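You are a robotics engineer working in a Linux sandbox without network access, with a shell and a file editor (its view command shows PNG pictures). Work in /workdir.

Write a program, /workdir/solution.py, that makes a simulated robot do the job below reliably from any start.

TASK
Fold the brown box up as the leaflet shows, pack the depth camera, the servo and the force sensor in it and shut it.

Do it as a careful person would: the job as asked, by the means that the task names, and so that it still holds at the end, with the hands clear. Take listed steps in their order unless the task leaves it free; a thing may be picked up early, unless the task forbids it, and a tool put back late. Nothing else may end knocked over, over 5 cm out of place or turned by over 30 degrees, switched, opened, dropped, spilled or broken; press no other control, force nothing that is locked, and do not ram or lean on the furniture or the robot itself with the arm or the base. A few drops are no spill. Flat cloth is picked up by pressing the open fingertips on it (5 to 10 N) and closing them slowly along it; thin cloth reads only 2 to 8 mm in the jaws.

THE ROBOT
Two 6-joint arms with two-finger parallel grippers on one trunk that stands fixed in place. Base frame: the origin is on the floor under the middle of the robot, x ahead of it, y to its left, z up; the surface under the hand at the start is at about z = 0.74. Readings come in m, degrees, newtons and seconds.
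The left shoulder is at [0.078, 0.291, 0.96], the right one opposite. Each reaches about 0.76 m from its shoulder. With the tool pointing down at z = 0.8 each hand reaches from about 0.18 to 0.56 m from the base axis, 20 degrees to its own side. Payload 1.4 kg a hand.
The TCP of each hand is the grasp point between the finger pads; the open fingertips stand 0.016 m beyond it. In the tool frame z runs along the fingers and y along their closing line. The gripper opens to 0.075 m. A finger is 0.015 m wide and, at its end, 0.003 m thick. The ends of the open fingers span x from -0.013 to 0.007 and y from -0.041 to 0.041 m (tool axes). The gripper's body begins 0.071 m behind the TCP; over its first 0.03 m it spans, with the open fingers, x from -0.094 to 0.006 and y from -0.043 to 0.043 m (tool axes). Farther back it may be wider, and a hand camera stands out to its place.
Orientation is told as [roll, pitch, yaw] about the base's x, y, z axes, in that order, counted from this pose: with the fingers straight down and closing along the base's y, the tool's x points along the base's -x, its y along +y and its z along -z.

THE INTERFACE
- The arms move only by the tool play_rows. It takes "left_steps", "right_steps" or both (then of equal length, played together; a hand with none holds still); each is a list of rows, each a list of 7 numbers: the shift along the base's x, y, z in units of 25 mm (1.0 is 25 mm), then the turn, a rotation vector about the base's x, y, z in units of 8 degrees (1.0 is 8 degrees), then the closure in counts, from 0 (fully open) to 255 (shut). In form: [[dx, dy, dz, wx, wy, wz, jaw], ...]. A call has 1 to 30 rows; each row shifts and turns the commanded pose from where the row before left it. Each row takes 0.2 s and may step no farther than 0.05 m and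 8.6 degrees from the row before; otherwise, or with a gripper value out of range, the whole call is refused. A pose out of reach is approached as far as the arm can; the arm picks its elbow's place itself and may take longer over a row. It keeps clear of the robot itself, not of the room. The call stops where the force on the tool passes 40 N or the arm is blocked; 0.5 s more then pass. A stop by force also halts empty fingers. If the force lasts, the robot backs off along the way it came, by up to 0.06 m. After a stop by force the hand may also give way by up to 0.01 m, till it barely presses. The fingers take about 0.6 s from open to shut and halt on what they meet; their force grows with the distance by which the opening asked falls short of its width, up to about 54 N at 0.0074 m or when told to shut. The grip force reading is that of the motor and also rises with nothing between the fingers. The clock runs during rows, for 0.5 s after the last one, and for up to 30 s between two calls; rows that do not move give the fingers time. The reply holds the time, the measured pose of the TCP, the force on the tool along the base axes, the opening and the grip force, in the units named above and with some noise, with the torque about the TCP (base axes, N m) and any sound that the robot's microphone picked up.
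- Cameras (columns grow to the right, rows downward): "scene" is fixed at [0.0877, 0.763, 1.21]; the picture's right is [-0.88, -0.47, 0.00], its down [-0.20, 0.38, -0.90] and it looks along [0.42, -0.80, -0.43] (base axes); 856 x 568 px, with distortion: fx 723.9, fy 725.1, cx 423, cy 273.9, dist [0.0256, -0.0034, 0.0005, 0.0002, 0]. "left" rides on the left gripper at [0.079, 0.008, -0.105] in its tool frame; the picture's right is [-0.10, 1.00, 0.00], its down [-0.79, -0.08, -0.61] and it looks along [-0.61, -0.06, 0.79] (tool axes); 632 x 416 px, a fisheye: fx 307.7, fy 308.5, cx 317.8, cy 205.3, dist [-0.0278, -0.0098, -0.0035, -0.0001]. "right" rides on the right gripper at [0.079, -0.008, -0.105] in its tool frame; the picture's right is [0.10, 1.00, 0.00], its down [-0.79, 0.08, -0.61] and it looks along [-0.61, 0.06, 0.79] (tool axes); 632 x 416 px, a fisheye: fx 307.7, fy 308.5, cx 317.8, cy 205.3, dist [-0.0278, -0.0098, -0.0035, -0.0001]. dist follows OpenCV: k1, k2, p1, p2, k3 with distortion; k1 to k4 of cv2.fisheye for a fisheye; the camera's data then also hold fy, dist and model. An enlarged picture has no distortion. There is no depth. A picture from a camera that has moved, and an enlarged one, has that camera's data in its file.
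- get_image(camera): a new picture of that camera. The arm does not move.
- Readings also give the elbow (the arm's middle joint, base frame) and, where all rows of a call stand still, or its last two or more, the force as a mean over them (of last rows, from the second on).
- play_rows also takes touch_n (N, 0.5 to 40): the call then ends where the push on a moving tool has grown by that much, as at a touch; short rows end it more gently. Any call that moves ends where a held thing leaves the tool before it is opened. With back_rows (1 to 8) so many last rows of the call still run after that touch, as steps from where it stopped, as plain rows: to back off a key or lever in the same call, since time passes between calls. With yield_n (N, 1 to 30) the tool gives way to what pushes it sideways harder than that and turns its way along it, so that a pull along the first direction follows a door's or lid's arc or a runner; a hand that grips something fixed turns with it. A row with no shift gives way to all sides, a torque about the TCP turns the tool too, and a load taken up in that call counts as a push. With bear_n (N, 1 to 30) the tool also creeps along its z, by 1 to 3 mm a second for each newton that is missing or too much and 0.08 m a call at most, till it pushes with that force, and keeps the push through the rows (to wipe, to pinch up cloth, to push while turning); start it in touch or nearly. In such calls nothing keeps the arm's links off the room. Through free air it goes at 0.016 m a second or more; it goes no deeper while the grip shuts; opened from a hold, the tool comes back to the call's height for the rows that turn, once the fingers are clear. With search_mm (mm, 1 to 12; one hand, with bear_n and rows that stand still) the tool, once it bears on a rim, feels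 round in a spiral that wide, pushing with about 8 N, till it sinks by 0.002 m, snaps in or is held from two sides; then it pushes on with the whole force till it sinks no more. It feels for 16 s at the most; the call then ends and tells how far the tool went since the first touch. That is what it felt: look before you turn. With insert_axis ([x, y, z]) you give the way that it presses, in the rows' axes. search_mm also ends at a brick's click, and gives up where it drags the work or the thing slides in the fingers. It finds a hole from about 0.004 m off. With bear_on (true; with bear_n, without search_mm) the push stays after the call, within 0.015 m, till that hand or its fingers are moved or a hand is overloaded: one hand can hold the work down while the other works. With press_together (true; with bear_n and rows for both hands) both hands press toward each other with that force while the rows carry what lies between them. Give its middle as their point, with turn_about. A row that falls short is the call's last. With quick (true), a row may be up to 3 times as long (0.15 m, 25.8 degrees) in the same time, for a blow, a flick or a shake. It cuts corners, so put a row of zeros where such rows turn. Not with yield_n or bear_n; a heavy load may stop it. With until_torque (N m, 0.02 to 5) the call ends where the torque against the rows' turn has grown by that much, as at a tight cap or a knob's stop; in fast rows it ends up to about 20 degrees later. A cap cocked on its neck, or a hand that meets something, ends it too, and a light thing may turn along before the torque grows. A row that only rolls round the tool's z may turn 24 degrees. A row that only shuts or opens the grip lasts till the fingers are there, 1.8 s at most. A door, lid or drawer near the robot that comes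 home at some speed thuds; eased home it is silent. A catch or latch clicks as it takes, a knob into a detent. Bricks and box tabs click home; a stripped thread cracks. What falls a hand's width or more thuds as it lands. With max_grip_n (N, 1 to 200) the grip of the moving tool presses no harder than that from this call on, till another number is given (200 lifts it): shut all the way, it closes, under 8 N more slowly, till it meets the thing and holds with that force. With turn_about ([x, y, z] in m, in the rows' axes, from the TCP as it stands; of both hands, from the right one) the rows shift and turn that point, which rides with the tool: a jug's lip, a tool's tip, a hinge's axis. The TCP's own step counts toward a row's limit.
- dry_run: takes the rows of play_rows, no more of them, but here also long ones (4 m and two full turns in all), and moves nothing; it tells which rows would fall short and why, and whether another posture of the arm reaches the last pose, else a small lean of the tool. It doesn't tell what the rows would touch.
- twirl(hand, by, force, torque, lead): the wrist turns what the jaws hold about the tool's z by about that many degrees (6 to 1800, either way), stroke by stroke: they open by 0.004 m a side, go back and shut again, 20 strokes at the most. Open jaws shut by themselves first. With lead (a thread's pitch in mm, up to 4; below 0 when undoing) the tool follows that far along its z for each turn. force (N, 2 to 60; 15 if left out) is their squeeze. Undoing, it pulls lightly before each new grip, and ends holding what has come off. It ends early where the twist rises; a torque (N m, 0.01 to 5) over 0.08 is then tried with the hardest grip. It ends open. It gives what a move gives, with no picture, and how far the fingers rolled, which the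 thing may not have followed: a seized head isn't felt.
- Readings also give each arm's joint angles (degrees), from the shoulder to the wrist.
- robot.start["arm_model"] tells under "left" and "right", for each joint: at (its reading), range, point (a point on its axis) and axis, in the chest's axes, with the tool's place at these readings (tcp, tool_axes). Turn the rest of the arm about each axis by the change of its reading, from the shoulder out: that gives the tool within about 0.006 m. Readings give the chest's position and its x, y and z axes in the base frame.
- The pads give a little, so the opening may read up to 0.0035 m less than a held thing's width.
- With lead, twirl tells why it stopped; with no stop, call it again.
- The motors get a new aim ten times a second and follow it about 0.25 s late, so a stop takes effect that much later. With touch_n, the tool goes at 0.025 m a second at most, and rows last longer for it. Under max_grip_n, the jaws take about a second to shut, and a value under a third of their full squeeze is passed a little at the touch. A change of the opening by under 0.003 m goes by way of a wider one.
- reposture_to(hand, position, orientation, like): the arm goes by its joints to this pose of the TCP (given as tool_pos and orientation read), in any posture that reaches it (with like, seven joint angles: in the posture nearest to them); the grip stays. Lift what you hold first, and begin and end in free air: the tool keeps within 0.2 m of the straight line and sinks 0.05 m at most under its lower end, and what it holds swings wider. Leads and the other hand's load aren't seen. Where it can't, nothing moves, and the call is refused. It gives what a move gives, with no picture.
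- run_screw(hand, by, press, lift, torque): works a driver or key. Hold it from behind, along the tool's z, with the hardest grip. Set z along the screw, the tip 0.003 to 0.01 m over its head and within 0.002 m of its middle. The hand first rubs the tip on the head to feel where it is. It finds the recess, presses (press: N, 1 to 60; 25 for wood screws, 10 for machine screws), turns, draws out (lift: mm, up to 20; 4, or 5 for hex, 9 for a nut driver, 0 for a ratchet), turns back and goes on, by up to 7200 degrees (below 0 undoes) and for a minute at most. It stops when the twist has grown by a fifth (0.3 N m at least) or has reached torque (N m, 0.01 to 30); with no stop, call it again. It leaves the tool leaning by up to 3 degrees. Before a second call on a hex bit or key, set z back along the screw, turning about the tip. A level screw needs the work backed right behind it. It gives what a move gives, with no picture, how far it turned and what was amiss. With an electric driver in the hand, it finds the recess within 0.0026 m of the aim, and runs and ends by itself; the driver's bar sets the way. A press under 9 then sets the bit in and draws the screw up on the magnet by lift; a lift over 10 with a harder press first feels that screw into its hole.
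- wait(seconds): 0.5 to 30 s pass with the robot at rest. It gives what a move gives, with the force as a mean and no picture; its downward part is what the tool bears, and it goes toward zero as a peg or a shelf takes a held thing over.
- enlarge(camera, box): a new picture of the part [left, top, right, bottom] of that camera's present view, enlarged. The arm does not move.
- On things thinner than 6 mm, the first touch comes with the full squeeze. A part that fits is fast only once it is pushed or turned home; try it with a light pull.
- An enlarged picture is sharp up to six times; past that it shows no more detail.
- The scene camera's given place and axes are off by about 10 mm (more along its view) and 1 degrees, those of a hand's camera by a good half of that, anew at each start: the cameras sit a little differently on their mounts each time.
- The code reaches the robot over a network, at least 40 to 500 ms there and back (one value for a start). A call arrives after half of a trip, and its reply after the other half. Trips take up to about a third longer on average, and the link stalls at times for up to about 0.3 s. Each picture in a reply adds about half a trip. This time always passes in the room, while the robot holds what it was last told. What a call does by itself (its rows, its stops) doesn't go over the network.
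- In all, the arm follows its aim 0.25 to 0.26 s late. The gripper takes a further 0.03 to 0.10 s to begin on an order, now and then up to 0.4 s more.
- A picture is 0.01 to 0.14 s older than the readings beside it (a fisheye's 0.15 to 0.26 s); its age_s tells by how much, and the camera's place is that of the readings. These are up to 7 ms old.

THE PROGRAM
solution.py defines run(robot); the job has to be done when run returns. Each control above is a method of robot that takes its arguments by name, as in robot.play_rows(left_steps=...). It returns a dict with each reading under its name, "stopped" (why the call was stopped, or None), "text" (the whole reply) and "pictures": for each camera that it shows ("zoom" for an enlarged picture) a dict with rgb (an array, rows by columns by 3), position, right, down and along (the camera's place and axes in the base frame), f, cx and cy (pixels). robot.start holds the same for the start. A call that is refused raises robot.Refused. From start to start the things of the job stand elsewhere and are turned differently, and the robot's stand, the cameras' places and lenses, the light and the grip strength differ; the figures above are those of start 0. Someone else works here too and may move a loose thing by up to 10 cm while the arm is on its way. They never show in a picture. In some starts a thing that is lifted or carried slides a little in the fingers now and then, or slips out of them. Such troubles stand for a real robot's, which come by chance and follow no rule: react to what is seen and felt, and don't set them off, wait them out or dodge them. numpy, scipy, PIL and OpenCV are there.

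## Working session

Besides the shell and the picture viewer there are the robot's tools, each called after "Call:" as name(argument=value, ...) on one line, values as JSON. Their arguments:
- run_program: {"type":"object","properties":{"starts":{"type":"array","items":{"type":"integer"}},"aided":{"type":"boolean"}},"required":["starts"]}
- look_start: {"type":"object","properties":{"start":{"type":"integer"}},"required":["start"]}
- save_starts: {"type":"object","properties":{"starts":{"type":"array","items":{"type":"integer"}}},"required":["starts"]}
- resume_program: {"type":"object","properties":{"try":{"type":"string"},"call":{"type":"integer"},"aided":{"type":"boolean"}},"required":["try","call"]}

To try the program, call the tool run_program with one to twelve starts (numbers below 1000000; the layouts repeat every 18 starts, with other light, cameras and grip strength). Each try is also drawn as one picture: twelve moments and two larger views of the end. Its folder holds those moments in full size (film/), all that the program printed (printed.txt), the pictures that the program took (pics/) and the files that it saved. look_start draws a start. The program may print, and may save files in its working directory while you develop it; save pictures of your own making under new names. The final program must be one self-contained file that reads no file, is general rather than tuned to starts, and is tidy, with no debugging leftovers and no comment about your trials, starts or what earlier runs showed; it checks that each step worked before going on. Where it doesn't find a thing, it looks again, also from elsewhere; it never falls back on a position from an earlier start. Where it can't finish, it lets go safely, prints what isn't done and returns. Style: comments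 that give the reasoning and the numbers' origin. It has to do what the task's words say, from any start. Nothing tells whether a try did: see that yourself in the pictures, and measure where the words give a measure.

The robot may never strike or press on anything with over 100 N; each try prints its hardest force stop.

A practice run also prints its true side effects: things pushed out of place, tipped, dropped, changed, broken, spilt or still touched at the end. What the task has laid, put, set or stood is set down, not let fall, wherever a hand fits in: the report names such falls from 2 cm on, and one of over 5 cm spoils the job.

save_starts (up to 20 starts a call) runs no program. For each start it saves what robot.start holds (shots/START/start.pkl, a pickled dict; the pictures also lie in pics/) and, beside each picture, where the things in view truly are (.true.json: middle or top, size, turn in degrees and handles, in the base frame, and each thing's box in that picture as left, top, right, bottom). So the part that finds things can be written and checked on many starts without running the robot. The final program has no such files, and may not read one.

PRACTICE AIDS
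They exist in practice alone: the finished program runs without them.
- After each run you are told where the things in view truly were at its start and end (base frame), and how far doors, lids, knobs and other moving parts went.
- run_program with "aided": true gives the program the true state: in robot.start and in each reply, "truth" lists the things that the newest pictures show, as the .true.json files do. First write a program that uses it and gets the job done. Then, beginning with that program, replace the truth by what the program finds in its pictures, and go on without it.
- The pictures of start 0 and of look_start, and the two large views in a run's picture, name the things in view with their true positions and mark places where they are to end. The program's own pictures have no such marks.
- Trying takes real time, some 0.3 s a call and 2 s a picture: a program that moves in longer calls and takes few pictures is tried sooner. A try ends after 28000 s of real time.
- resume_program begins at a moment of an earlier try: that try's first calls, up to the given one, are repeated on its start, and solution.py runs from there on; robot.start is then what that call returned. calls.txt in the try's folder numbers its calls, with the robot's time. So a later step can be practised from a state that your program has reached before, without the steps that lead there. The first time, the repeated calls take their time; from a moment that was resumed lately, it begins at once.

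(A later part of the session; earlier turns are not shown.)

```bash
cd /workdir && cat prim.py prim2.py
```

```text
def now(): return Shape(true_state())
def route(arm,aim,high=0.87):
    p,o=arm.pose(); ups=[Aim(p+Z*max(0,high-p[2]),o,arm.told_gap),aim.moved(Z*max(0,high-aim.p[2]))]
    q0=loose_joints(arm,ups[0],arm.q); q1=loose_joints(arm,ups[1]); lim=arm.chain.range+[.03,-.03]
    n=int(np.abs(q1-q0).max()/0.1)+1
    way=[(np.clip(q0+(q1-q0)*k/n,*lim.T),aim.gap if k else arm.told_gap) for k in range(n+1)]
    for f in (.66,.33,0):
        q1=loose_joints(arm,aim.moved((ups[1].p-aim.p)*f),q1); way.append((np.clip(q1,*lim.T),aim.gap))
    return way
def goto(g,arm,aim,high=0.87): return g.play({arm:route(arm,aim,high)})
def can(g,arm,aims):
    way=route(arm,aims[0]); way=way[::-max(1,len(way)//12+1)][::-1]
    for a in aims[1:]: way.append((arm.joints(a,way[-1][0]),a.gap))
    keep=arm.told_p,arm.told_R,arm.told_q,arm.told_gap
    rows=arm.rows(way,1e4,1e3); arm.told_p,arm.told_R,arm.told_q,arm.told_gap=keep
    r=g.robot.dry_run(**{arm.name+'_steps':rows[:30]}); ok='meet' not in r['text']
    if not ok or not hasattr(g,'dry'): log('DRY',r['text'][:200] if hasattr(g,'dry') else r); g.dry=1
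    return ok
def away(g,arm):
    if norm(arm.pose()[0]-[.25,.42*arm.side,.98])>.03: goto(g,arm,Aim([.25,.42*arm.side,.98],DOWN,75))
HAND_BALLS=np.array([(0,8,10),(-15,35,39),(-44,90,56),(-44,150,60),(88,148,22)])*MM
def arm_balls(arm,q):
    p,R,_,pts=arm.chain.forward(q)
    c=[p+R@[x,0,TIP-h] for x,h,r in HAND_BALLS]+[pts[4],pts[3]]+[pts[3]+(pts[2]-pts[3])*f for f in (.3,.6,1)]
    return np.array(c),np.r_[HAND_BALLS[:,2],.058,.072,.05,.06,.06]
def path_balls(arm,aims):
    q=home_joints(arm,aims[0]); out=[]
    for a in aims: q=arm.joints(a,q); out.append(arm_balls(arm,q))
    return np.vstack([o[0] for o in out]),np.hstack([o[1] for o in out])
def apart(a,b): return (norm(a[0][:,None]-b[0])-a[1][:,None]-b[1]).min()/MM
def leaning(arm,point,yaw,lean):
    to=arm.chain.point[0]-point; to=unit(to*[1,1,0])
    return turn(cross(Z,to),lean)@turn(Z,yaw)@facing(cross(to,Z))
def hold_down(g,arm,spots,busy,near,press=20):
    S=now(); pts=box_points(S); pts=pts[pts[:,2]>TABLE+.008]; best=None
    for name,uv in spots:
        p=S.point(name,[*uv,CARD])
        for yaw in (0,45,-45,90,-90):
            for lean in (0,15,25):
                a=tip_aim(p,leaning(arm,p,yaw,lean),0,force=-press*Z); e=ease(arm,[a])
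                if e<0: continue
                ap=apart(path_balls(arm,[a]),busy)
                sc=min(e,12)-lean*.1+min(ap-15,0)+2*min(room([a],pts)-10,0)-norm(p-near)*40
                if best is None or sc>best[0]: best=(sc,e,ap,name,uv,yaw,lean,a)
    log('HOLD',arm.name,best[:-1]); a=best[-1]; free=Aim(a.p,a.R,0)
    goto(g,arm,free.moved(Z*.015)); g.move(arm,free.moved(-Z*2*MM),step=8); bear(g,arm,a.R,press)
def bear(g,arm,R,press,finger=None,side=0,torque=(0,0,0)):
    arm.boost=0
    for k in range(3):
        a=tip_aim(arm.tip(finger),R,arm.gap,finger,side-(press+arm.boost)*Z,torque); a.gap=arm.told_gap; z=arm.tip(finger)[2]; g.move(arm,a)
        if z-arm.tip(finger)[2]<.002: arm.boost+=np.clip(.7*(press-arm.force[2]),-6,6)
        if arm.force[2]>.8*press: break
    log(' bear',k,arm.force,arm.boost)
def let_go(g,arm):
    a=Aim(*arm.pose(),arm.told_gap); g.move(arm,a,a.moved(Z*.03),step=15)
def ear_plan(arm,name,g=None,to=147):
    S=now(); C=Crease(S,name); opts=[]; up=C.axis*np.sign(C.axis[2]); r=C.length-13; inward=unit(C.up*[1,1,0]); way=cross(C.out,inward)
    home=unit(cross(Z,arm.chain.point[0]-C.at))
    for ahead in range(-40,41,10):
      for lean in (0,6,12,20,-6):
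            def at(phi,clear=0,f=0):
                n=-C.out*sind(phi)+C.up*cosd(phi); e=C.out*cosd(phi)+C.up*sind(phi)
                R=turn(home,lean)@turn(cross(Z,inward),np.interp(phi,[60,120],[0,8]))@turn(way,ahead)@facing(cross(-C.out,Z))
                clear+=1.5+4*max(0,sind(phi-90-ahead))+13*max(0,sind(ahead-phi))
                return tip_aim(C.at+(e*r-up*12-n*clear-6*R[:,0])*MM,R,36,-inward,force=n*f)
            phis=np.linspace(C.angle,to,10); A=[at(C.angle,10).moved(Z*.045),at(C.angle,10)]+[at(p,0,.8) for p in phis[1:]]
            B=[at(to-30),at(to-55,3),at(to-55,3).moved(Z*.045)]
            e=ease(arm,A[::3]+B[-1:])
            if e>2: b=body(arm,A[::3]); opts.append((min(e,12)*.5-abs(lean)*.3-abs(ahead-10)*.05+min(b,0)*.3,e,b,ahead,lean,A,B))
    best=next(o for o in sorted(opts,key=lambda o:-o[0])[:6] if not g or can(g,arm,o[-2]+o[-1]))
    if g: log('EAR',name,arm.name,best[:-2])
    return best[-2:]
def ears(g,kind,arm,spots):
    other=g.arms[1-arm.eye]; away(g,arm)
    P=[ear_plan(arm,(kind,s)) for s in (1,-1)]; B=[path_balls(arm,p[0]) for p in P]
    hold_down(g,other,spots,(np.vstack([b[0] for b in B]),np.hstack([b[1] for b in B])),now().t[0])
    for s in (1,-1):
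        A,B=ear_plan(arm,(kind,s),g); goto(g,arm,A[0]); g.move(arm,A[1],step=15); g.settle(arm,A[1],2); g.move(arm,*A[2:5],step=6); log(ang(),(arm.tip()-A[4].at)/MM); g.move(arm,*A[5:],step=12)
        g.wait(5); log(ang(),(arm.tip()-A[-1].at)/MM); g.move(arm,*B,step=15); g.wait(); g.picture(arm); log(ang(),g.clock)
    if kind=='front ear':
        for s in (-1,1):
            if A_(('side',s))<79: nudge(g,arm,s)
    let_go(g,other)
def bite(g,name,to=145,press=24,spots=(0,),L=None,arms=None):
    S=now(); C=Crease(S,name); th=C.angle+(S.angle[PANELS['inner'].index] if name=='top' else 0); L=L or C.length
    d=min(71-L*cosd(th),L+2); flat=th<12; r0=-2.3*flat
    pts=box_points(S,[name,'inner']+([('front ear',name[1]),('back ear',name[1])] if name[0]=='side' else [])); pts=pts[pts[:,2]>TABLE+.008]
    best=None
    for roll in (32,) if th<28 else (30,):
     for arm in arms or g.arms:
      for cam in (1,-1):
        for pitch in (0,10,20,30,-10,-20):
          for al in spots:
            gain=-abs(pitch)*.2-abs(al)*.03+3*(arm.pose()[0][2]<.9)+roll*.4
            if best and gain+10<best[0]: continue
            A=[tip_aim(C.point(-d,z,al),facing(C.out,cam,-r,pitch),gp,-C.out,-f*Z) for z,r,gp,f in ((50,r0,75,0),(1.5,r0,75,press),(1.5,roll,60,press))]
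            e=ease(arm,A); sc=min(e,10)+min(room(A,pts)-8,0)*2+gain-50*(e<3)+(min(body(arm,A),0) if e>0 else 0)
            if best is None or sc>best[0]: best=(sc,e,arm,cam,pitch,al,roll)
    sc,e,arm,cam,pitch,al,roll=best; log('BITE',name,th,d,sc,e,arm.name,cam,pitch,al,roll,g.clock)
    away(g,g.arms[1-arm.eye])
    O=lambda r:facing(C.out,cam,-r,pitch); lift=1.5+6*sind(abs(pitch))
    def st(t):
        B=np.array([C.out,C.axis,Z]); N=now(); log(' ',t,(B@(arm.tip(-C.out)-Crease(N,name).at)/MM).round(),'r',np.degrees(np.arcsin(arm.pose()[1][2,1]*np.sign(arm.pose()[1][:,1]@C.out))).round(),'f',(B@arm.force).round()[::2],'g',arm.gap,arm.grip,'A',N.angle[PANELS['inner' if name=='top' else name].line[:-1]].round())
    a=tip_aim(C.point(-d,lift+5,al),O(r0),75,-C.out); h=L*sind(th)
    goto(g,arm,a.moved(Z*h*MM)); g.settle(arm,a.moved(Z*h*MM),1.2)
    g.move(arm,a.moved(-Z*7*MM),step=15)
    def hold(r,t,f=press,gap=None):
        a=tip_aim(arm.tip(-C.out),O(r),arm.gap if gap is None else gap,-C.out,-(f+arm.boost)*Z-C.out*1.5,torque=C.axis*t); a.gap=arm.told_gap if gap is None else gap; return a
    bear(g,arm,O(r0),press,-C.out,-C.out*1.5,C.axis*-.15*flat); st('press')
    def span(r):
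        t=80+(to-80)*r/roll; return (1.5+1.5*cosd(t)+d*sind(t))/sind(t-r)
    g.play({arm:[(arm.told_q,span(roll/3))]},max_grip_n=14 if th<12 else 8); st('shut')
    for k in (1,2,3):
        if th>25: arm.told_gap=span(roll*k/3)
        g.move(arm,hold(roll*k/3,.1),swing=1.3 if th<25 else 4,max_grip_n=(14,12,11)[k-1] if th<12 else 8); st(k); arm.boost+=np.clip(.6*(press-arm.force[2]),-4,4)
    if arm.gap<d*cosd(roll)+L*.5:
        g.move(arm,hold(roll,-.1,gap=span(roll)),step=3,max_grip_n=18); st('over'); g.wait(2)
    g.wait(3.5); st('held')
    at=arm.tip(-C.out); at[2]=a.at[2]-.006
    B=[hold(roll,0,15,max(arm.gap+4,55))]+[tip_aim(at,O(r),75,-C.out,-f*Z) for r,f in ((roll/2,8),(0,0))]
    g.move(arm,*B,B[-1].moved(Z*.06),swing=8,step=12); g.wait(); g.picture(arm); log(ang())
def front_plan(arm):
    S=now(); C=Crease(S,'front'); best=None
    for cam in (1,-1):
        for pitch in (0,10,-10,20,-20):
            def outer(out,up,lean=35,f=0,gap=75): return tip_aim(C.point(out,up),facing(C.out,cam,lean,pitch),gap,C.out,-C.out*f)
            def inner(out,up,lean,gap,f=0): return tip_aim(C.point(out,up),facing(C.out,cam,lean,pitch),gap,-C.out,-C.out*f)
            A=[outer(115,30),outer(108,5),outer(85,5)]+[outer(*wallpt(f,t,30,o),35,F) for f,t,o,F in ((8,22,6,1),(18,26,3,1),(32,32,1.5,1),(48,37,1.5,1.3),(64,41,1.5,1.6),(80,44,1.5,2))]
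            B=[outer(*wallpt(60,30,30,1.5)),outer(*wallpt(40,20,30,3)),outer(85,75)]
            D=[inner(72,100,27,45),inner(60,58,27,45)]+[inner(*wallpt(f,t,30,3),l,gp,F) for f,t,l,gp,F in ((65,30,27,45,1),(82,45,27,45,1.5),(86,68,27,45,1),(88,90,27,41,.5),(90,112,22,38,.5),(90,135,17,32,1))]+[outer(1.5,15,10,2,16),outer(1.5,15,6,2,10)]
            e=ease(arm,A[::3]+D[::3]); sc=min(e,15)-abs(pitch)*.3
            if best is None or sc>best[0]: best=(sc,e,cam,pitch,A,B,D)
    log('FRONT',best[:4]); return best[4:]
def front(g,arm):
    A,B,D=front_plan(arm); C=Crease(now(),'front'); F=np.array([C.out,Z])
    hold_down(g,g.arms[1-arm.eye],[('base',(u,v)) for u in (0,40,-40) for v in (20,32)],path_balls(arm,A+D),now().t[0],25)
    def st(a,f): log(' ',(F@(a.at-C.at)/MM).round(),(F@(arm.tip(f*C.out)-C.at)/MM).round(),arm.gap,arm.grip,ang())
    goto(g,arm,A[0]); g.settle(arm,A[0],2)
    for k in (0,3,6): g.move(arm,*A[k:k+3],step=6); st(A[k+2],1)
    g.wait(4); zoom(g,C.at); g.move(arm,*B,step=12); g.wait(); g.picture(arm); st(B[-1],1)
    g.move(arm,*D[:2],step=10,max_grip_n=200); g.move(arm,*D[2:4],step=4); st(D[3],-1)
    for a in D[4:]:
        g.move(arm,a,step=1.5); st(a,-1)
        if A_(('side',1))<72: raise Trouble('splay')
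    g.play({arm:[(arm.told_q,4)]},max_grip_n=30); st(a,-1); zoom(g,C.at)
    a=Aim(*arm.pose(),35); g.move(arm,a); g.move(arm,a.moved(Z*.07),step=15); g.wait(); g.picture(arm); log(ang())
    let_go(g,g.arms[1-arm.eye])
LIDSPOTS=[('back',(0,92)),('lid',(0,140)),('lid',(0,180)),('lid',(0,220))]
def A_(n): return now().angle[PANELS[n].index]
def body(arm,aims):
    w=np.array([a.p+a.R@[-.044,0,-.169] for a in aims]); c=np.array([a.p+a.R@[.088,0,-.132] for a in aims])
    return min((w[:,0]-np.interp(w[:,2],[.96,1],[.25,.19])).min(),(c[:,0]-.16).min())/MM
def nudge(g,arm,s):
    S=now(); C=Crease(S,('side',s)); al=-35*np.sign(C.axis@S.R[0][:,1]); opts=[]
    for cam in (1,-1):
        for pitch in (0,10,20,-10):
            for roll in (0,-10):
                R=facing(C.out,cam,roll,pitch); A=[tip_aim(C.point(o,z,al),R,50,C.out) for o,z in ((28,60),(28,30),(-2,30),(20,32),(20,65))]; e=ease(arm,A)
                if e>2: opts.append((min(e,12)-abs(pitch)*.2+roll*.2+min(body(arm,A),0),A))
    A=next(o for o in sorted(opts,key=lambda o:-o[0])[:6] if can(g,arm,o[1]))[1]
    goto(g,arm,A[0]); g.move(arm,*A[1:3],step=10); log(ang()); g.move(arm,*A[3:],step=12); log(ang())
def drag(g,x,y,yaw,press=12):
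    S=now(); goal=S.state.copy(); goal[:2]=x,y; goal[5]+=np.angle(np.exp(1j*(np.radians(yaw)-goal[5]))); ways={}
    ends=sorted([(0,-95,CARD),(0,170,CARD)],key=lambda f:-S.point('base',f)[1]); path={}
    for arm,f in zip(g.arms,ends):
        P=[Shape(S.state+(goal-S.state)*k/6).point('base',f) for k in range(7)]; R0=leaning(arm,P[3],0,15)
        path[arm]=[tip_aim(p,turn(Z,np.degrees(goal[5]-S.state[5])*(k-3)/6)@R0,0) for k,p in enumerate(P)]; log('DRAG',ease(arm,path[arm]),body(arm,path[arm]))
    g.play({a:route(a,A[0].moved(Z*.015)) for a,A in path.items()})
    g.play({a:g.way(a,[A[0].moved(-Z*.002)]) for a,A in path.items()},step=8)
    for a,A in path.items(): bear(g,a,A[0].R,press)
    off={a:(a.tip()-A[0].at)*Z for a,A in path.items()}
    W={a:g.way(a,[tip_aim(q.at+off[a],q.R,0,force=-press*Z+unit(A[-1].at-A[0].at)*press*.35) for q in A]) for a,A in path.items()}
    for a in W: W[a]=[(W[a][k//4][0]+(W[a][min(6,k//4+1)][0]-W[a][k//4][0])*(k%4)/4,0) for k in range(25)]
    g.play(W); log([a.force for a in g.arms],ang())
    g.play({a:g.way(a,[Aim(*a.pose(),0),Aim(*a.pose(),0).moved(Z*.04)]) for a in g.arms},step=15); log(ang())
def wallpt(f,total,s,off=1.5):
    e=lambda a:np.array([cosd(a),sind(a)])
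    return 45*e(f)+6.7*e(f+total*.65)+s*e(f+total)+off*e(f+total-90)
def roll_over(g,arm):
    S=now(); C=Crease(S,'front'); F=np.array([C.out,Z]); t0=A_('top')+A_('inner'); cam=1
    def outer(out,up,lean,f,gap): return tip_aim(C.point(out,up),facing(C.out,cam,lean),gap,C.out,-Z*f)
    def inner(out,up,lean,gap,f=0): return tip_aim(C.point(out,up),facing(C.out,cam,lean),gap,-C.out,-C.out*f)
    p=wallpt(C.angle,t0,30,14)
    P=lambda rows:[inner(*wallpt(f,t,30,3),l,gp,F) for f,t,l,gp,F in rows]
    D=[inner(p[0],p[1]+35,27,45),inner(*p,27,45)]; D1=P(((65,30,27,45,1),(78,50,27,45,1),(80,75,27,45,0),(80,100,27,45,0)))
    D2=P(((76,65,30,45,0),(72,45,35,42,0))); D3=P(((86,55,38,42,0),(88,72,36,41,1),(88,92,28,39,1),(88,114,20,37,1),(89,136,14,32,1)))+[outer(1.5,20,7,0,20)]
    def st(a,f): log(' ',(F@(a.at-C.at)/MM).round(),(F@(arm.tip(f*C.out)-C.at)/MM).round(),arm.gap,arm.grip,F@arm.force,ang())
    g.move(arm,D[0]); g.settle(arm,D[0],2); g.move(arm,D[1],step=10,max_grip_n=200)
    g.move(arm,*D1,step=3); st(D1[-1],-1); g.wait(3); st(D1[-1],-1); g.move(arm,*D2,step=6); st(D2[-1],-1)
    for a in D3: g.move(arm,a,step=2) or g.move(arm,a,step=2); st(a,-1)
    g.play({arm:[(arm.told_q,0)]},max_grip_n=12); st(a,1)
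    g.play({arm:[(arm.told_q,0)]},max_grip_n=45); st(a,1)
    for lean in (4,-3,4,-3):
        if A_('top')>80: break
        a=tip_aim(arm.tip(C.out),facing(C.out,cam,lean),arm.gap,C.out,-Z*26); a.gap=0; g.move(arm,a,step=2,swing=3); st(a,1)
    zoom(g,C.at)
    a=Aim(*arm.pose(),35); g.move(arm,a); g.move(arm,a.moved(Z*.07),step=15); g.wait(); g.picture(arm); log(ang())
    let_go(g,g.arms[1-arm.eye])
```

```bash
cd /workdir && cat src/a_geom.py src/b_box.py src/d_arm.py
```

```text
import cv2
import numpy as np
from scipy.spatial.transform import Rotation

TABLE = 0.74                      # height of the table top, as the task gives it
MM = 0.001
X, Y, Z = np.eye(3)
DOWN = np.diag([-1.0, 1.0, -1.0])  # the tool's axes at orientation [0, 0, 0]
TIP = 0.016                       # the fingertips stand this far beyond the TCP
OPEN = 75.0                       # widest opening, mm


def rot(vec):
    """Rotation matrix of a rotation vector in radians."""
    return cv2.Rodrigues(np.asarray(vec, float))[0]


def turn(axis, degrees):
    return rot(np.asarray(axis, float) * np.radians(degrees))


def rotvec(matrix):
    return Rotation.from_matrix(matrix).as_rotvec()


def norm(vec):
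    return np.linalg.norm(vec, axis=-1)


def unit(vec):
    vec = np.asarray(vec, float)
    return vec / (norm(vec)[..., None] + 1e-12)


def cross(a, b):
    """np.cross without its overhead, which would dominate the kinematics."""
    a, b = np.asarray(a), np.asarray(b)
    return a[..., [1, 2, 0]] * b[..., [2, 0, 1]] - a[..., [2, 0, 1]] * b[..., [1, 2, 0]]


def spins(axes, points):
    """Twists (6 x n: velocity of the origin, then spin) of turns about axes through points."""
    return np.hstack([cross(points, axes), axes]).T


def shifts(ways):
    """Twists (6 x n) of shifts along ways."""
    return np.hstack([ways, np.zeros_like(ways)]).T


def inside(polygon, points):
    """Which 2-D points lie in the polygon (even-odd rule)."""
    a, b = polygon, np.roll(polygon, -1, 0)
    x, y = points[..., 0, None], points[..., 1, None]
    at = a[:, 0] + (y - a[:, 1]) * (b[:, 0] - a[:, 0]) / (b[:, 1] - a[:, 1] + 1e-15)
    return (((a[:, 1] > y) != (b[:, 1] > y)) & (x < at)).sum(-1) % 2 == 1


def sample(image, pixels):
    """Bilinear values of an image at pixels (..., 2)."""
    flat = np.float32(pixels).reshape(len(pixels), -1, 2)
    out = cv2.remap(image, flat, None, cv2.INTER_LINEAR, borderMode=cv2.BORDER_CONSTANT)
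    return out.reshape(pixels.shape[:-1] + image.shape[2:])


class Lens:
    """Maps between a camera's own axes and its pixels."""

    def __init__(self, picture):
        self.f = np.array([picture['f'], picture.get('fy', picture['f'])])
        self.c = np.array([picture['cx'], picture['cy']])
        self.fisheye = picture.get('model') == 'fisheye'
        dist = list(picture.get('dist', [0] * 5))
        # The tangential terms of the scene camera are below a tenth of a pixel.
        self.k = dist[:4] if self.fisheye else [dist[0], dist[1], dist[4], 0]

    def stretch(self, r):
        k, s = self.k, r * r
        return 1 + s * (k[0] + s * (k[1] + s * (k[2] + s * k[3])))

    def pixels(self, points):
        side = norm(points[..., :2]) + 1e-12
        angle = np.minimum(np.arctan2(side, points[..., 2]), 1.4 if self.fisheye else 1.0)
        r = angle if self.fisheye else np.tan(angle)
        return self.c + self.f * points[..., :2] * (r * self.stretch(r) / side)[..., None]

    def rays(self, pixels):
        off = (pixels - self.c) / self.f
        seen = r = np.minimum(norm(off), 1.15)
        for _ in range(8):
            r = seen / self.stretch(r)
        angle = (r if self.fisheye else np.arctan(r))[..., None]
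        return np.concatenate([unit(off) * np.sin(angle), np.cos(angle)], -1)


class Chain:
    """An arm's kinematics from robot.start['arm_model'], and a model of their errors.

    The errors are 6 joint offsets, 6 of the arm's foot, the sag of 5 joints for each metre
    of the gripper's lever, and 6 of the camera's mount. USUAL and SPREAD are their size for
    this make of arm; their values are found anew from pictures of the blank.
    """

    JOINTS = [0, 1, 3, 4, 5, 6]    # the third of the seven readings is no joint
    USUAL = np.r_[0, 0.003, 0.003, 0, 0, 0, 0, 0, -0.002, 0.002, -0.015, 0, 0.019, 0.008, 0.04, 0.03, 0.01, [0] * 6]
    SPREAD = np.r_[0.014, 0.006, 0.006, [0.035] * 3, 0.01, 0.002, 0.003, 0.003, 0.004, 0.003,
                   0.006, 0.008, 0.02, 0.025, 0.02, [0.006] * 3, [0.009] * 3]

    def __init__(self, model, chest):
        self.at = np.radians(model['at'])[self.JOINTS]
        self.range = np.radians(model['range'])[self.JOINTS]
        self.point = np.array(model['point'])[self.JOINTS] + chest
        self.axis = unit(np.array(model['axis'])[self.JOINTS])
        self.tcp = np.array(model['tcp']) + chest
        self.axes = Rotation.from_matrix(np.array(model['tool_axes']).T).as_matrix()

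    def forward(self, q):
        """TCP, tool axes, joint axes and joint points as the readings would tell them."""
        R, t, axes, points = np.eye(3), np.zeros(3), [], []
        for axis, point, angle in zip(self.axis, self.point, q - self.at):
            axes.append(R @ axis)
            points.append(R @ point + t)
            R = R @ rot(axis * angle)
            t = points[-1] - R @ point
        return R @ self.tcp + t, R @ self.axes, np.array(axes), np.array(points)

    @staticmethod
    def levers(p, R, axes, points):
        """The lever of the gripper's weight about each joint."""
        return cross(p + R @ [-0.035, 0, -0.1] - points, axes)[:, 2]

    def true(self, q, err):
        """The same as forward, with the errors put in."""
        sag = self.levers(*self.forward(q)) * np.r_[0, err[12:17]]
        p, R, axes, points = self.forward(q + err[:6] + sag)
        foot = rot(err[9:12])
        return points[0] + foot @ (p - points[0]) + err[6:9], foot @ R, axes, points

    def solve(self, p, R, q, err=None):
        """Joint angles near q for a pose: a read one, or with err a true one. None if there are none."""
        weight = np.array([1, 1, 1, 0.2, 0.2, 0.2])
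        for _ in range(40):
            p1, R1, axes, points = self.forward(q) if err is None else self.true(q, err)
            miss = np.r_[p - p1, cv2.Rodrigues(R @ R1.T)[0][:, 0]] * weight
            if np.abs(miss).max() < 2e-5:
                return q
            J = np.hstack([cross(axes, p1 - points), axes]).T * weight[:, None]
            step = np.linalg.solve(J.T @ J + 1e-5 * np.eye(6), J.T @ miss)
            q = q + step * min(1, 0.4 / np.abs(step).max())
        return None

    def margin(self, q):
        """Degrees left to the nearest joint limit."""
        if q is None:
            return -90.0
        return np.degrees(min((q - self.range[:, 0]).min(), (self.range[:, 1] - q).min()))


# ---------------------------------------------------------------- the blank
# Measured in mm on pictures of the flat blank. u runs across the box, v from its front
# wall to its lid, and the origin is on the table under the middle of the base.
CARD = 3.0


def mirrored(half):
    return half + [(-u, v) for u, v in reversed(half)]


def blank_panels():
    """name: (parent, a point of the crease, the way out from the crease, outline)."""
    panels = {
        'base': (None, (0, 0), (0, 1), mirrored([(91.6, -69.1), (91.6, 69.1)])),
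        'front': ('base', (0, -69.1), (0, -1), mirrored([(92.6, -114.1), (92.6, -69.1)])),
        'top': ('front', (0, -114.1), (0, -1), mirrored([(88.6, -120.8), (88.6, -114.1)])),
        'inner': ('top', (0, -120.8), (0, -1), mirrored(
            [(33, -163.6), (34.5, -166.7), (65.5, -166.7), (67, -163.6), (85.5, -163.6), (88.6, -120.8)])),
        'back': ('base', (0, 69.1), (0, 1), mirrored([(91.3, 69.1), (91.3, 114.1)])),
        'lid': ('back', (0, 114.1), (0, 1), mirrored([(87.0, 114.1), (87.0, 242.1)])),
        'flap': ('lid', (0, 242.1), (0, 1), mirrored([(82, 242.1), (70.5, 278.8)])),
    }
    paired = {
        'side': ('base', (91.6, 0), (1, 0), [(91.6, -66.5), (136.6, -66.5), (136.6, 66.5), (91.6, 66.5)]),
        'front ear': ('side', (114.5, -65.7), (0, -1),
                      [(94.5, -124.3), (124.4, -124.3), (134.4, -104.4), (134.4, -65.7), (94.5, -65.7)]),
        'back ear': ('side', (114.5, 65.7), (0, 1),
                     [(94.5, 65.7), (134.4, 65.7), (134.4, 98.4), (124.4, 118.3), (94.5, 118.3)]),
        'wing': ('lid', (87.0, 190), (1, 0),
                 [(87.0, 121), (94, 122.5), (101.8, 127.3), (109.4, 135.6), (117, 147.7),
                  (123.8, 161.6), (123.8, 221.3), (87.0, 235.5)]),
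    }
    for name, (parent, at, out, outline) in paired.items():
        for s in (1, -1):
            panels[name, s] = ((parent, s) if parent in paired else parent, (s * at[0], at[1]),
                               (s * out[0], out[1]), [(s * u, v) for u, v in outline[::s]])
    return panels


class Panel:
    """A stiff piece of the blank, in m and in the flat blank's axes."""

    def __init__(self, index, parent, at, out, outline):
        self.index, self.parent = index, parent
        self.at = np.array([*at, CARD / 2]) * MM
        self.out = np.array([*out, 0.0])
        self.axis = cross(self.out, Z)             # folding turns about this axis
        self.outline = np.array(outline) * MM       # anticlockwise
        self.length = ((self.outline - self.at[:2]) @ self.out[:2]).max() / MM
        self.line = [index] + (parent.line if parent else [])


PANELS = {}
for _name, (_parent, *_rest) in blank_panels().items():
    PANELS[_name] = Panel(len(PANELS), PANELS.get(_parent), *_rest)
SLOT = [(32, -64.9), (32, -60), (68.5, -60), (68.5, -64.9)]


def blank_edges(step=4 * MM):
    """Points along all panels' edges: place, way out, panel, and the crease there (or 0)."""
    rows = []
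    loops = [(panel, panel.outline) for panel in PANELS.values()]
    loops += [(PANELS['base'], np.array([(s * u, v) for u, v in SLOT[::s]]) * MM) for s in (1, -1)]
    for panel, loop in loops:
        for a, b in zip(loop, np.roll(loop, -1, 0)):
            count, out = int(norm(b - a) / step), unit([b[1] - a[1], a[0] - b[0]])
            for k in range(count if count > 1 else 0):
                at = a + (b - a) * (k + 0.5) / count
                crease = [max(other.index, panel.index) for other in PANELS.values()
                          if (other.parent is panel or panel.parent is other)
                          and inside(other.outline, at + 0.3 * MM * out)]
                rows.append([*at, CARD / 2 * MM, *out, 0, panel.index, max(crease, default=0)])
    rows = np.array(rows)
    return rows[:, :3], rows[:, 3:6], rows[:, 6].astype(int), rows[:, 7].astype(int)


EDGE_AT, EDGE_OUT, EDGE_PANEL, EDGE_CREASE = blank_edges()
HANGS_ON = np.array([[k in panel.line for k in range(1, len(PANELS))] for panel in PANELS.values()])


class Shape:
    """The box in one state: x, y, lift, two tilts, yaw, then each crease's angle (radians)."""

    def __init__(self, state):
        self.state = state
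        self.angle = np.degrees(np.r_[0, state[6:]])
        R, t = [rot([state[3], state[4], 0]) @ rot(Z * state[5])], [state[:3] + Z * TABLE]
        for panel in list(PANELS.values())[1:]:
            k = panel.parent.index
            R.append(R[k] @ rot(panel.axis * state[5 + panel.index]))
            t.append(t[k] + (R[k] - R[-1]) @ panel.at)
        self.R, self.t = np.array(R), np.array(t)

    def point(self, name, flat):
        """Where a panel's point, given in mm on the flat blank, now is."""
        k = PANELS[name].index
        return np.asarray(flat, float) * MM @ self.R[k].T + self.t[k]

    def local(self, point, name='base'):
        k = PANELS[name].index
        return (point - self.t[k]) @ self.R[k] / MM

    def twists(self):
        panels = list(PANELS.values())[1:]
        axes = np.array([self.R[p.index] @ p.axis for p in panels])
        points = np.array([self.R[p.index] @ p.at + self.t[p.index] for p in panels])
        return np.hstack([shifts(np.eye(3)), spins(np.eye(3), self.t[0]), spins(axes, points)])

    def hides(self, eye, points, own):
        """Which points (on the panels own) lie behind another panel."""
        hidden = np.zeros(len(points), bool)
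        for panel in PANELS.values():
            k = panel.index
            e, p = (eye - self.t[k]) @ self.R[k], (points - self.t[k]) @ self.R[k]
            for level in (0.2 * MM, (CARD - 0.2) * MM):
                part = (level - e[2]) / (p[:, 2] - e[2] + 1e-12)
                test = np.flatnonzero((part > 0) & (part < 1) & (own != k) & ~hidden)
                hidden[test] = inside(panel.outline, e[:2] + part[test, None] * (p[test] - e)[:, :2])
        return hidden

    def edges(self, eye):
        """The edge points as an eye sees them: the rim of the face that it sees, the far rim
        of the cut (the same where the cut is turned away), the way out and the way along."""
        R = self.R[EDGE_PANEL]
        mid = np.einsum('nij,nj->ni', R, EDGE_AT) + self.t[EDGE_PANEL]
        out, up = np.einsum('nij,nj->ni', R, EDGE_OUT), R[:, :, 2]
        face = np.sign(((eye - mid) * up).sum(1))[:, None] * up * CARD / 2 * MM
        shows = (((eye - mid) * out).sum(1) > 0)[:, None]
        return mid + face, np.where(shows, mid - face, mid + face), out, cross(up, out)


# ---------------------------------------------------------------- moving
class Trouble(Exception):
    """A step could not be done."""


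class Aim:
    """A true pose of the TCP, the opening in mm, and the force that the hand is to exert at a point."""

    def __init__(self, p, R, gap, force=(0, 0, 0), at=None, torque=(0, 0, 0)):
        self.p, self.R, self.gap = np.asarray(p, float), R, gap
        self.force, self.torque = np.asarray(force, float), np.asarray(torque, float)
        self.at = self.p + R[:, 2] * TIP if at is None else at

    def moved(self, by):
        return Aim(self.p + by, self.R, self.gap, self.force, self.at + by, self.torque)


def tip_aim(point, R, gap, finger=None, force=(0, 0, 0), torque=(0, 0, 0)):
    """Puts at point the middle between the fingertips, or the pad's end that lies toward finger."""
    side = 0 if finger is None else np.sign(R[:, 1] @ finger)
    return Aim(point - R @ [0, side * gap / 2 * MM, TIP], R, gap, force, point, torque)


class Arm:
    STIFFNESS = np.array([300, 380, 380, 15, 11, 11])     # of the joints, N m per radian

    def __init__(self, name, eye, tracker):
        self.name, self.eye, self.tracker, self.chain = name, eye, tracker, tracker.chains[eye]
        self.side = 1 - 2 * eye
        self.lead = np.zeros(6)        # by which the command must lead the joints in free air

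    def read(self, reply):
        name = self.name
        self.read_p = np.array(reply[name + '_tool_pos'])
        self.read_R = Rotation.from_euler('xyz', reply[name + '_orientation'], degrees=True).as_matrix() @ DOWN
        joints = np.radians(reply[name + '_joint angles'])[Chain.JOINTS]
        q = self.chain.solve(self.read_p, self.read_R, joints)
        self.q = joints if q is None else q
        self.force = np.array(reply.get(name + '_mean force', reply[name + '_contact_force']))
        self.torque = np.array(reply[name + '_ft_torque'])
        self.gap, self.grip = reply[name + '_finger_gap'] / MM, reply[name + '_finger_force']

    def resync(self):
        """After a stop the robot goes on from where the hand is."""
        self.told_p, self.told_R, self.told_q = self.read_p, self.read_R, self.q

    def pose(self, q=None):
        return self.chain.true(self.q if q is None else q, self.tracker.errors(self.eye))[:2]

    def tip(self, finger=None):
        p, R = self.pose()
        side = 0 if finger is None else np.sign(R[:, 1] @ finger)
        return p + R @ [0, side * self.gap / 2 * MM, TIP]

    def joints(self, aim, near=None):
        return self.chain.solve(aim.p, aim.R, self.q if near is None else near, self.tracker.errors(self.eye))

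    def strain(self, q, aim):
        """How far the command must lead the soft joints for the hand to exert the aim's force."""
        axes, points = self.chain.forward(q)[2:]
        return (axes * (cross(aim.at - points, aim.force) + aim.torque)).sum(1) / self.STIFFNESS

    def rows(self, way, step, swing):
        """Rows through a way of (joint angles, opening)."""
        rows = []
        for q, gap in way:
            p, R = self.chain.forward(q)[:2]
            shift, spin = p - self.told_p, np.degrees(rotvec(R @ self.told_R.T))
            count = int(max(norm(shift) / (step * MM), norm(spin) / swing)) + 1
            for k in range(1, count + 1):
                now = self.told_gap + (gap - self.told_gap) * k / count
                rows.append([*shift / count / 0.025, *spin / count / 8, np.clip(255 * (1 - now / OPEN), 0, 255)])
            self.told_p, self.told_R, self.told_q, self.told_gap = p, R, q, gap
        return np.array(rows).tolist()


class Rig:
    """Both arms and their cameras."""

    def __init__(self, robot, start):
        self.robot = robot
        names = ('left', 'right')
        self.tracker = Tracker([Chain(start['arm_model'][n], start['chest position']) for n in names], [])
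        self.arms = [Arm(name, eye, self.tracker) for eye, name in enumerate(names)]
        self.take(start)
        for arm in self.arms:
            arm.resync()
            arm.told_gap = OPEN
            picture = start['pictures'][arm.name]
            axes = Rotation.from_matrix(np.transpose([picture[k] for k in ('right', 'down', 'along')]))
            self.tracker.mounts.append((arm.read_R.T @ (picture['position'] - arm.read_p),
                                        arm.read_R.T @ axes.as_matrix()))

    def take(self, reply):
        for arm in self.arms:
            arm.read(reply)
        return reply

    def wait(self, seconds=0.5):
        self.take(self.robot.wait(seconds=seconds))

    def play(self, ways, step=40, swing=8, **options):
        """Plays ways of joint angles for one or both arms. False if it was cut short."""
        rows = {arm: arm.rows(way, step, swing) for arm, way in ways.items()}
        count = max(map(len, rows.values()))
        for own in rows.values():
            own += [[0] * 6 + own[-1][6:]] * (count - len(own))
        for first in range(0, count, 30):
            steps = {arm.name + '_steps': own[first:first + 30] for arm, own in rows.items()}
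            reply = self.take(self.robot.play_rows(**steps, **options))
            if reply['stopped'] or 'out of reach' in reply['text']:
                for arm in ways:
                    arm.resync()
                return False
        return True

    def way(self, arm, aims):
        way, q = [], arm.q
        for aim in aims:
            q = arm.joints(aim, q)
            if arm.chain.margin(q) < 0:
                raise Trouble(f'the {arm.name} arm cannot reach its place')
            way.append((q + arm.strain(q, aim) + arm.lead, aim.gap))
        return way

    def move(self, arm, *aims, **options):
        return self.play({arm: self.way(arm, aims)}, **options)

    def settle(self, arm, aim, within=0.7):
        """In free air: makes up for the joints' friction."""
        q = arm.joints(aim)
        for _ in range(3):
            self.wait()
            if norm(arm.pose()[0] - aim.p) < within * MM:
                break
            self.play({arm: [(arm.told_q + np.clip(q - arm.q, -0.05, 0.05), aim.gap)]})
        arm.lead = arm.told_q - q

    def picture(self, arm):
        reply = self.robot.get_image(camera=arm.name)
        return View(arm.eye, reply['pictures'][arm.name], arm.q, arm.gap)
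```

```bash
cd /workdir && cat src/e_plan.py src/c_track.py; cat mk.py; cat lg; cat fake.py
```

```text
# ---------------------------------------------------------------- choosing postures
def hand_distance(p, R, gap, points):
    """About how far (mm) points are from a hand. Its shape is taken from pictures of it."""
    x, y, z = ((points - p) @ R).T / MM
    back = TIP / MM - z                                  # counted from the fingertips
    beside = np.abs(y) - gap / 2                         # counted from the pads
    thick = np.interp(back, [0, 35, 52, 66], [3.5, 12, 22, 33])
    finger = np.max([-back, back - 88, x - 6, (-6 - back - x) * 0.7, -88 - x, -beside, (beside - thick) * 0.9], 0)
    rail = np.max([80 - back, back - 108, x - 6, -94 - x, np.abs(y) - 46], 0)
    motor = np.max([100 - back, back - 230, np.hypot(x + 46, y) - 32], 0)
    camera = np.max([np.abs(back - 148) - 17, x - 104, -40 - x, np.abs(y) - 20], 0)
    return np.min([finger, rail, motor, camera], 0)


def hand_corners(p, R, gap):
    """The corners of a hand that can come lowest, other than the fingertips."""
    corners = [(x, s * y, 16 - back) for s in (1, -1) for x, y, back in (
        (6, gap / 2 + 33, 66), (-85, gap / 2 + 33, 66), (-50, gap / 2 + 15, 45), (104, 20, 148), (90, 20, 131))]
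    return p + np.array(corners) * MM @ R.T


def facing(closing, camera=1, roll=0.0, pitch=0.0):
    """Tool axes: fingers down and closing along the level way closing, the camera to its left
    (1) or right (-1). pitch leans the hand toward its camera, roll then leans it toward closing."""
    x = camera * cross(Z, closing)
    R = np.transpose([x, cross(-Z, x), -Z])
    return turn(cross(Z, closing), roll) @ turn(cross(Z, x), pitch) @ R


def home_joints(arm, aim):
    """A first guess of the joint angles for an aim."""
    reach = aim.p - 0.17 * aim.R[:, 2] - 0.044 * aim.R[:, 0] - arm.chain.point[0]
    heading = np.arctan2(reach[1], reach[0])
    x = rot(-Z * heading) @ aim.R[:, 0]
    return np.array([-heading, 0.7, 1.1, 1.0, 1.57, np.arctan2(-x[1], -x[0] - 0.5 * x[2])])


def ease(arm, aims):
    """The least margin to the joints' limits along aims, in degrees."""
    q, least = home_joints(arm, aims[0]), 90.0
    for aim in aims:
        q = arm.joints(aim, q)
        least = min(least, arm.chain.margin(q), 90 if q is None else arm.chain.margin(q + arm.strain(q, aim)))
        if least < 0:
            break
    return least


def box_points(shape, skip=()):
    use = ~np.isin(EDGE_PANEL, [PANELS[name].index for name in skip])
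    return np.einsum('nij,nj->ni', shape.R[EDGE_PANEL[use]], EDGE_AT[use]) + shape.t[EDGE_PANEL[use]]


def room(aims, points):
    """The least distance (mm) along aims from the hand to points, or from its bulk to the table."""
    least = min((hand_corners(a.p, a.R, a.gap)[:, 2].min() - TABLE) / MM - CARD for a in aims)
    return min([least] + [hand_distance(a.p, a.R, a.gap, points).min() for a in aims if len(points)])


class Crease:
    """Axes at a panel's crease, fixed to its parent: out from the crease, along it, and up."""

    def __init__(self, shape, name):
        panel = PANELS[name]
        R, t = shape.R[panel.parent.index], shape.t[panel.parent.index]
        self.at, self.out, self.up = R @ panel.at + t, R @ panel.out, R[:, 2]
        self.axis = R @ panel.axis
        self.angle, self.length = shape.angle[panel.index], panel.length

    def point(self, out, up, along=0.0):
        return self.at + (out * self.out + up * self.up + along * self.axis) * MM


def sind(degrees):
    return np.sin(np.radians(degrees))


def cosd(degrees):
    return np.cos(np.radians(degrees))


def loose_joints(arm, aim, near=None):
    """Joint angles for a pose in passing: where it is out of reach, the hand leans toward the arm's foot."""
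    tip = aim.p + aim.R[:, 2] * TIP
    about = unit(cross(Z, arm.chain.point[0] - tip))
    for lean in range(0, 70, 5):
        R = turn(about, lean) @ aim.R
        eased = Aim(tip - R[:, 2] * TIP, R, aim.gap)
        q = arm.joints(eased, home_joints(arm, eased) if near is None else near)
        if q is not None and q[2] > 0.15 and q[3] < arm.chain.range[3, 1] - 0.04:
            return np.clip(q, *(arm.chain.range + [0.03, -0.03]).T)
    raise Trouble(f'the {arm.name} arm cannot reach its place')


# ---------------------------------------------------------------- seeing
APEXES = np.array([[4.7, -39.8, 16], [4.7, 39.8, 16]]) * MM    # the open fingers' corners, tool axes


class View:
    """A picture of a hand's camera, with the arm's joints at that time."""

    def __init__(self, eye, picture, q, gap):
        self.eye, self.q, self.gap = eye, q, gap
        self.lens = Lens(picture)
        self.rgb = cv2.GaussianBlur(np.float32(picture['rgb']), (0, 0), 0.6)


def brownness(rgb):
    """Card gives about 0.2 in any light, the grey table and the fingers about 0."""
    return (rgb[..., 0] - rgb[..., 2]) / (rgb.sum(-1) + 20)


def edge_scores(rgb, at, normal, band, offsets, cut):
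    """How well each edge's picture, shifted along its normal by each offset, is explained
    by: card, then a dark cut of band pixels, then anything else."""
    blur = max(1.0, 0.8 * (offsets[1] - offsets[0])) if len(offsets) > 1 else 1.0
    s = -3 * blur + np.linspace(0, 1, 12) * (band[:, None] + 6 * blur)
    card = 0.5 - 0.5 * np.tanh(0.85 * s / blur)
    beyond = 0.5 + 0.5 * np.tanh(0.85 * (s - band[:, None]) / blur)
    model = card + np.where(cut, 0.4, 1.0)[:, None] * (1 - card - beyond)
    basis = np.linalg.qr(np.stack([model, beyond], -1))[0]
    along = s[:, None, :, None] + offsets[None, :, None, None]
    seen = sample(rgb, at[:, None, None] + normal[:, None, None] * along).astype(float)
    mean = seen.mean(2)
    gain = ((basis.transpose(0, 2, 1)[:, None] @ seen) ** 2).sum((2, 3)) / 12 - (mean ** 2).sum(-1)
    is_card = np.clip((brownness(seen[:, :, :2].mean(2)) - 0.06) / 0.05, 0, 1)
    return np.sqrt(np.maximum(gain, 0)) / (norm(mean) + 30) * is_card


def finger_apex(bright, near):
    """The pixel of a fingertip, in the brightest of many pictures: only the hand stays dark."""
    left, top, zoom = int(near[0]) - 45, int(near[1]) - 40, 4
    patch = cv2.resize(bright[top:top + 100, left:left + 90], None, fx=zoom, fy=zoom)
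    level = (np.percentile(patch[-20 * zoom:], 10) + np.median(patch[:50 * zoom])) / 2
    labels = cv2.connectedComponents(np.uint8(patch < level))[1]
    rows, cols = np.nonzero(labels == np.bincount(labels[-1], minlength=2)[1:].argmax() + 1)
    tip = np.array([cols[rows < rows.min() + 3 * zoom].mean(), rows.min()])
    return (tip + 0.5) / zoom - 0.5 + [left, top]


class Tracker:
    """One iterated Kalman filter for both arms' errors and the box's state."""

    ARM = len(Chain.SPREAD)
    BOX = slice(2 * ARM, 2 * ARM + 5 + len(PANELS))
    JITTER = np.r_[[0.3 * MM] * 3, [0.001] * 3]     # what the error model leaves unexplained

    def __init__(self, chains, mounts):
        self.chains, self.mounts = chains, mounts
        self.x = np.r_[Chain.USUAL, Chain.USUAL, np.zeros(11 + len(PANELS))]
        self.cov = np.diag(np.r_[Chain.SPREAD, Chain.SPREAD, [1e-4] * (5 + len(PANELS)), self.JITTER] ** 2)

    def arm_slice(self, eye):
        return slice(eye * self.ARM, (eye + 1) * self.ARM)

    def errors(self, eye):
        return self.x[self.arm_slice(eye)]

    def shape(self):
        return Shape(self.x[self.BOX].copy())

    def reset(self, index, value, spread):
        self.x[index] = value
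        self.cov[index, :] = self.cov[:, index] = 0
        self.cov[index, index] = np.square(spread)

    def camera(self, view, x=None):
        """The camera's true place and axes, and its twist for each entry of the state."""
        x = self.x if x is None else x
        err, chain = x[self.arm_slice(view.eye)], self.chains[view.eye]
        p, R, axes, points = chain.true(view.q, err)
        at, facing = self.mounts[view.eye]
        R = rot(x[-3:]) @ R
        place = p + x[-6:-3] + R @ (at + err[17:20])
        twists = np.zeros((6, len(x)))
        twists[:, self.arm_slice(view.eye)] = np.hstack([
            spins(axes, points), shifts(np.eye(3)), spins(np.eye(3), points[0]),
            (spins(axes, points) * chain.levers(p, R, axes, points))[:, 1:], shifts(R.T), spins(R.T, place)])
        twists[:, -6:] = np.hstack([shifts(np.eye(3)), spins(np.eye(3), p)])
        return place, R @ rot(err[20:23]) @ facing, twists

    def correct(self, H, miss, noise):
        """A plain Kalman step for measurements that differ by miss from what was expected."""
        gain = self.cov @ H.T @ np.linalg.inv(H @ self.cov @ H.T + np.eye(len(miss)) * noise ** 2)
        self.x += gain @ miss
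        self.cov -= gain @ H @ self.cov
        self.cov = (self.cov + self.cov.T) / 2

    def see_fingers(self, eye, lens, bright):
        """Ties a camera to its hand by where it sees the open fingertips."""
        at, facing = self.mounts[eye]
        mount = np.arange(17, 23) + eye * self.ARM

        def apexes(err):
            return lens.pixels((APEXES - at - err[:3]) @ rot(err[3:]) @ facing).ravel()

        now = apexes(self.x[mount])
        H = np.zeros((4, len(self.x)))
        H[:, mount] = np.array([apexes(self.x[mount] + 1e-5 * way) - now for way in np.eye(6)]).T / 1e-5
        self.correct(H, np.r_[finger_apex(bright, now[:2]), finger_apex(bright, now[2:])] - now, 0.7)

    def expect(self, view, x, free):
        """The edges that the view should show in state x."""
        place, axes, twists = self.camera(view, x)
        shape = Shape(x[self.BOX])
        rim, far, out, along = shape.edges(place)

        def pixels(points):
            return view.lens.pixels((points - place) @ axes)

        keep = np.flatnonzero((EDGE_CREASE == 0) | (np.abs(shape.angle[EDGE_CREASE]) > 45))
        keep = keep[sample(free, pixels(rim[keep])) > 0.99]
        keep = keep[~shape.hides(place, rim[keep] - out[keep] * MM, EDGE_PANEL[keep])]
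        rim, far, out, along = rim[keep], far[keep], out[keep], along[keep]
        at = pixels(rim)
        slope = np.stack([pixels(rim + 1e-5 * way) - at for way in np.eye(3)], -1) / 1e-5
        normal = unit(np.einsum('nij,nj->ni', slope, along))[:, ::-1] * [1, -1]
        pull = np.einsum('ni,nij->nj', normal, slope)
        sign = np.sign((pull * out).sum(1))[:, None]
        normal, pull = normal * sign, pull * sign
        wrench = np.hstack([pull, cross(rim, pull)])
        H = -wrench @ twists
        H[:, self.BOX] = wrench @ shape.twists() * np.c_[np.ones((len(keep), 6)), HANGS_ON[EDGE_PANEL[keep]]]
        return keep, at, normal, np.abs((pull * (far - rim)).sum(1)), H

    def fit(self, view, free, reach):
        """Fits the state to the view's edges, sought within each reach (pixels) in turn."""
        self.reset(np.arange(-6, 0), 0, self.JITTER)
        x, prior = self.x.copy(), np.linalg.inv(self.cov)
        for radius in reach:
            keep, at, normal, band, H = self.expect(view, x, free)
            if len(keep) < 20:
                return None
            step = max(0.5, radius / 12)
            offsets = np.arange(-radius, radius + 0.01, step)
            score = edge_scores(view.rgb, at, normal, band, offsets, EDGE_CREASE[keep] == 0)
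            best = np.clip((score * (1 - 0.4 * (offsets / radius) ** 2)).argmax(1), 1, len(offsets) - 2)
            low, top, high = (score[np.arange(len(keep)), best + k] for k in (-1, 0, 1))
            miss = offsets[best] + step * np.clip(0.5 * (high - low) / np.maximum(2 * top - low - high, 1e-6), -1, 1)
            trust = np.clip((top - 0.02) / 0.06, 0, 1)
            # Neighbouring points err alike, so each counts for less than its own noise would allow.
            noise, change = max(1.2, radius / 2), np.zeros(len(x))
            for scale in (4, 2, 1, 1, 1):
                left = miss - H @ change
                weight = trust / (1 + (left / (scale * max(0.6, radius / 6))) ** 2) ** 2 / noise ** 2
                info = prior + (H.T * weight) @ H
                change = np.linalg.solve(info, (H.T * weight) @ miss + prior @ (self.x - x))
            x += change
        return x, np.linalg.inv(info), keep, (np.abs(left) < 1.2) & (trust > 0.3), left, at, normal
import sys,zlib,base64
s=''.join(open(f'src/{f}.py').read() for f in ('a_geom','b_box','c_track','d_arm','e_plan'))+open('dev.py').read()
s+='BLOB=%r\n'%base64.b64encode(zlib.compress(open(f'cal{sys.argv[1]}.pkl','rb').read())).decode()
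for f in sys.argv[2:]: s+=open(f).read()
open('solution.py','w').write(s); compile(s,'s','exec')
#!/bin/bash
# lg RUN [lines] [width]
for f in /workdir/runs/$1*/log.txt; do echo "== $f" | sed 's/.*runs.//'; grep -v '^DRY' $f | cut -c1-${3:-170} | head -${2:-45}; done
# kinematic dry test of solution.py: no physics, only catches crashes / unreachable poses.  fake.py START [run dir with viewNNN.pkl for truth]
import sys,pickle,json,glob,runpy,os,numpy as np
from scipy.spatial.transform import Rotation as Rot
s=sys.argv[1]; st=pickle.load(open(f'shots/{s}/start.pkl','rb')); T=[]
for f in glob.glob(f'shots/{s}/pics/*.true.json'): t=json.load(open(f)); T+=t if isinstance(t,list) else t['things']
if len(sys.argv)>2: T=list(pickle.load(open(sys.argv[2] if sys.argv[2].endswith('pkl') else sorted(glob.glob(f'runs/{sys.argv[2]}*/view*.pkl'))[-1],'rb'))['truth'].values())
if len(sys.argv)>3:
    b=[t for t in T if t["name"]=="brown box"][0]; b["centre"][:2]=map(float,sys.argv[3:5]); b["yaw"]=float(sys.argv[5])
os.makedirs('/tmp/fk',exist_ok=True); os.chdir('/tmp/fk'); M=runpy.run_path('/workdir/solution.py')
class R:
    Refused=ValueError
    def __init__(s): s.start=dict(st,truth=T); s.r=dict(s.start,text=''); del s.r['pictures']; s.K={n:M['Chain'](st['arm_model'][n],st['chest position']) for n in('left','right')}
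    def wait(s,seconds): s.r['clock']+=seconds+.3; return s.r
    def get_image(s,camera): return dict(pictures=st['pictures'],truth=T,text='',stopped=None)
    def dry_run(s,**k): return dict(text='')
    def enlarge(s,**k): pass
    def play_rows(s,**k):
        for n in s.K:
            for r in k.get(n+'_steps',[]):
                r=np.array(r); assert np.linalg.norm(r[:3])<=2 and np.linalg.norm(r[3:6])<=1.075 and 0<=r[6]<=255,r
                p=s.r[n+'_tool_pos']+r[:3]*.025; O=Rot.from_rotvec(r[3:6]*8,degrees=True)*Rot.from_euler('xyz',s.r[n+'_orientation'],degrees=True)
                q=s.K[n].solve(p,O.as_matrix()@M['DOWN'],np.radians(s.r[n+'_joint angles'])[[0,1,3,4,5,6]])
                if s.K[n].margin(q)<0: print('LIMIT',n,None if q is None else np.degrees(q).round())
                s.r.update({n+'_tool_pos':p,n+'_orientation':O.as_euler('xyz',degrees=True),n+'_finger_gap':.075*(1-r[6]/255)})
                if q is not None: s.r[n+'_joint angles']=np.insert(np.degrees(q),2,0)
        s.r['clock']+=.8+.2*len(k.get('left_steps') or k['right_steps']); return s.r
r=R(); M['run'](r); print('ok',r.r['clock'])
```

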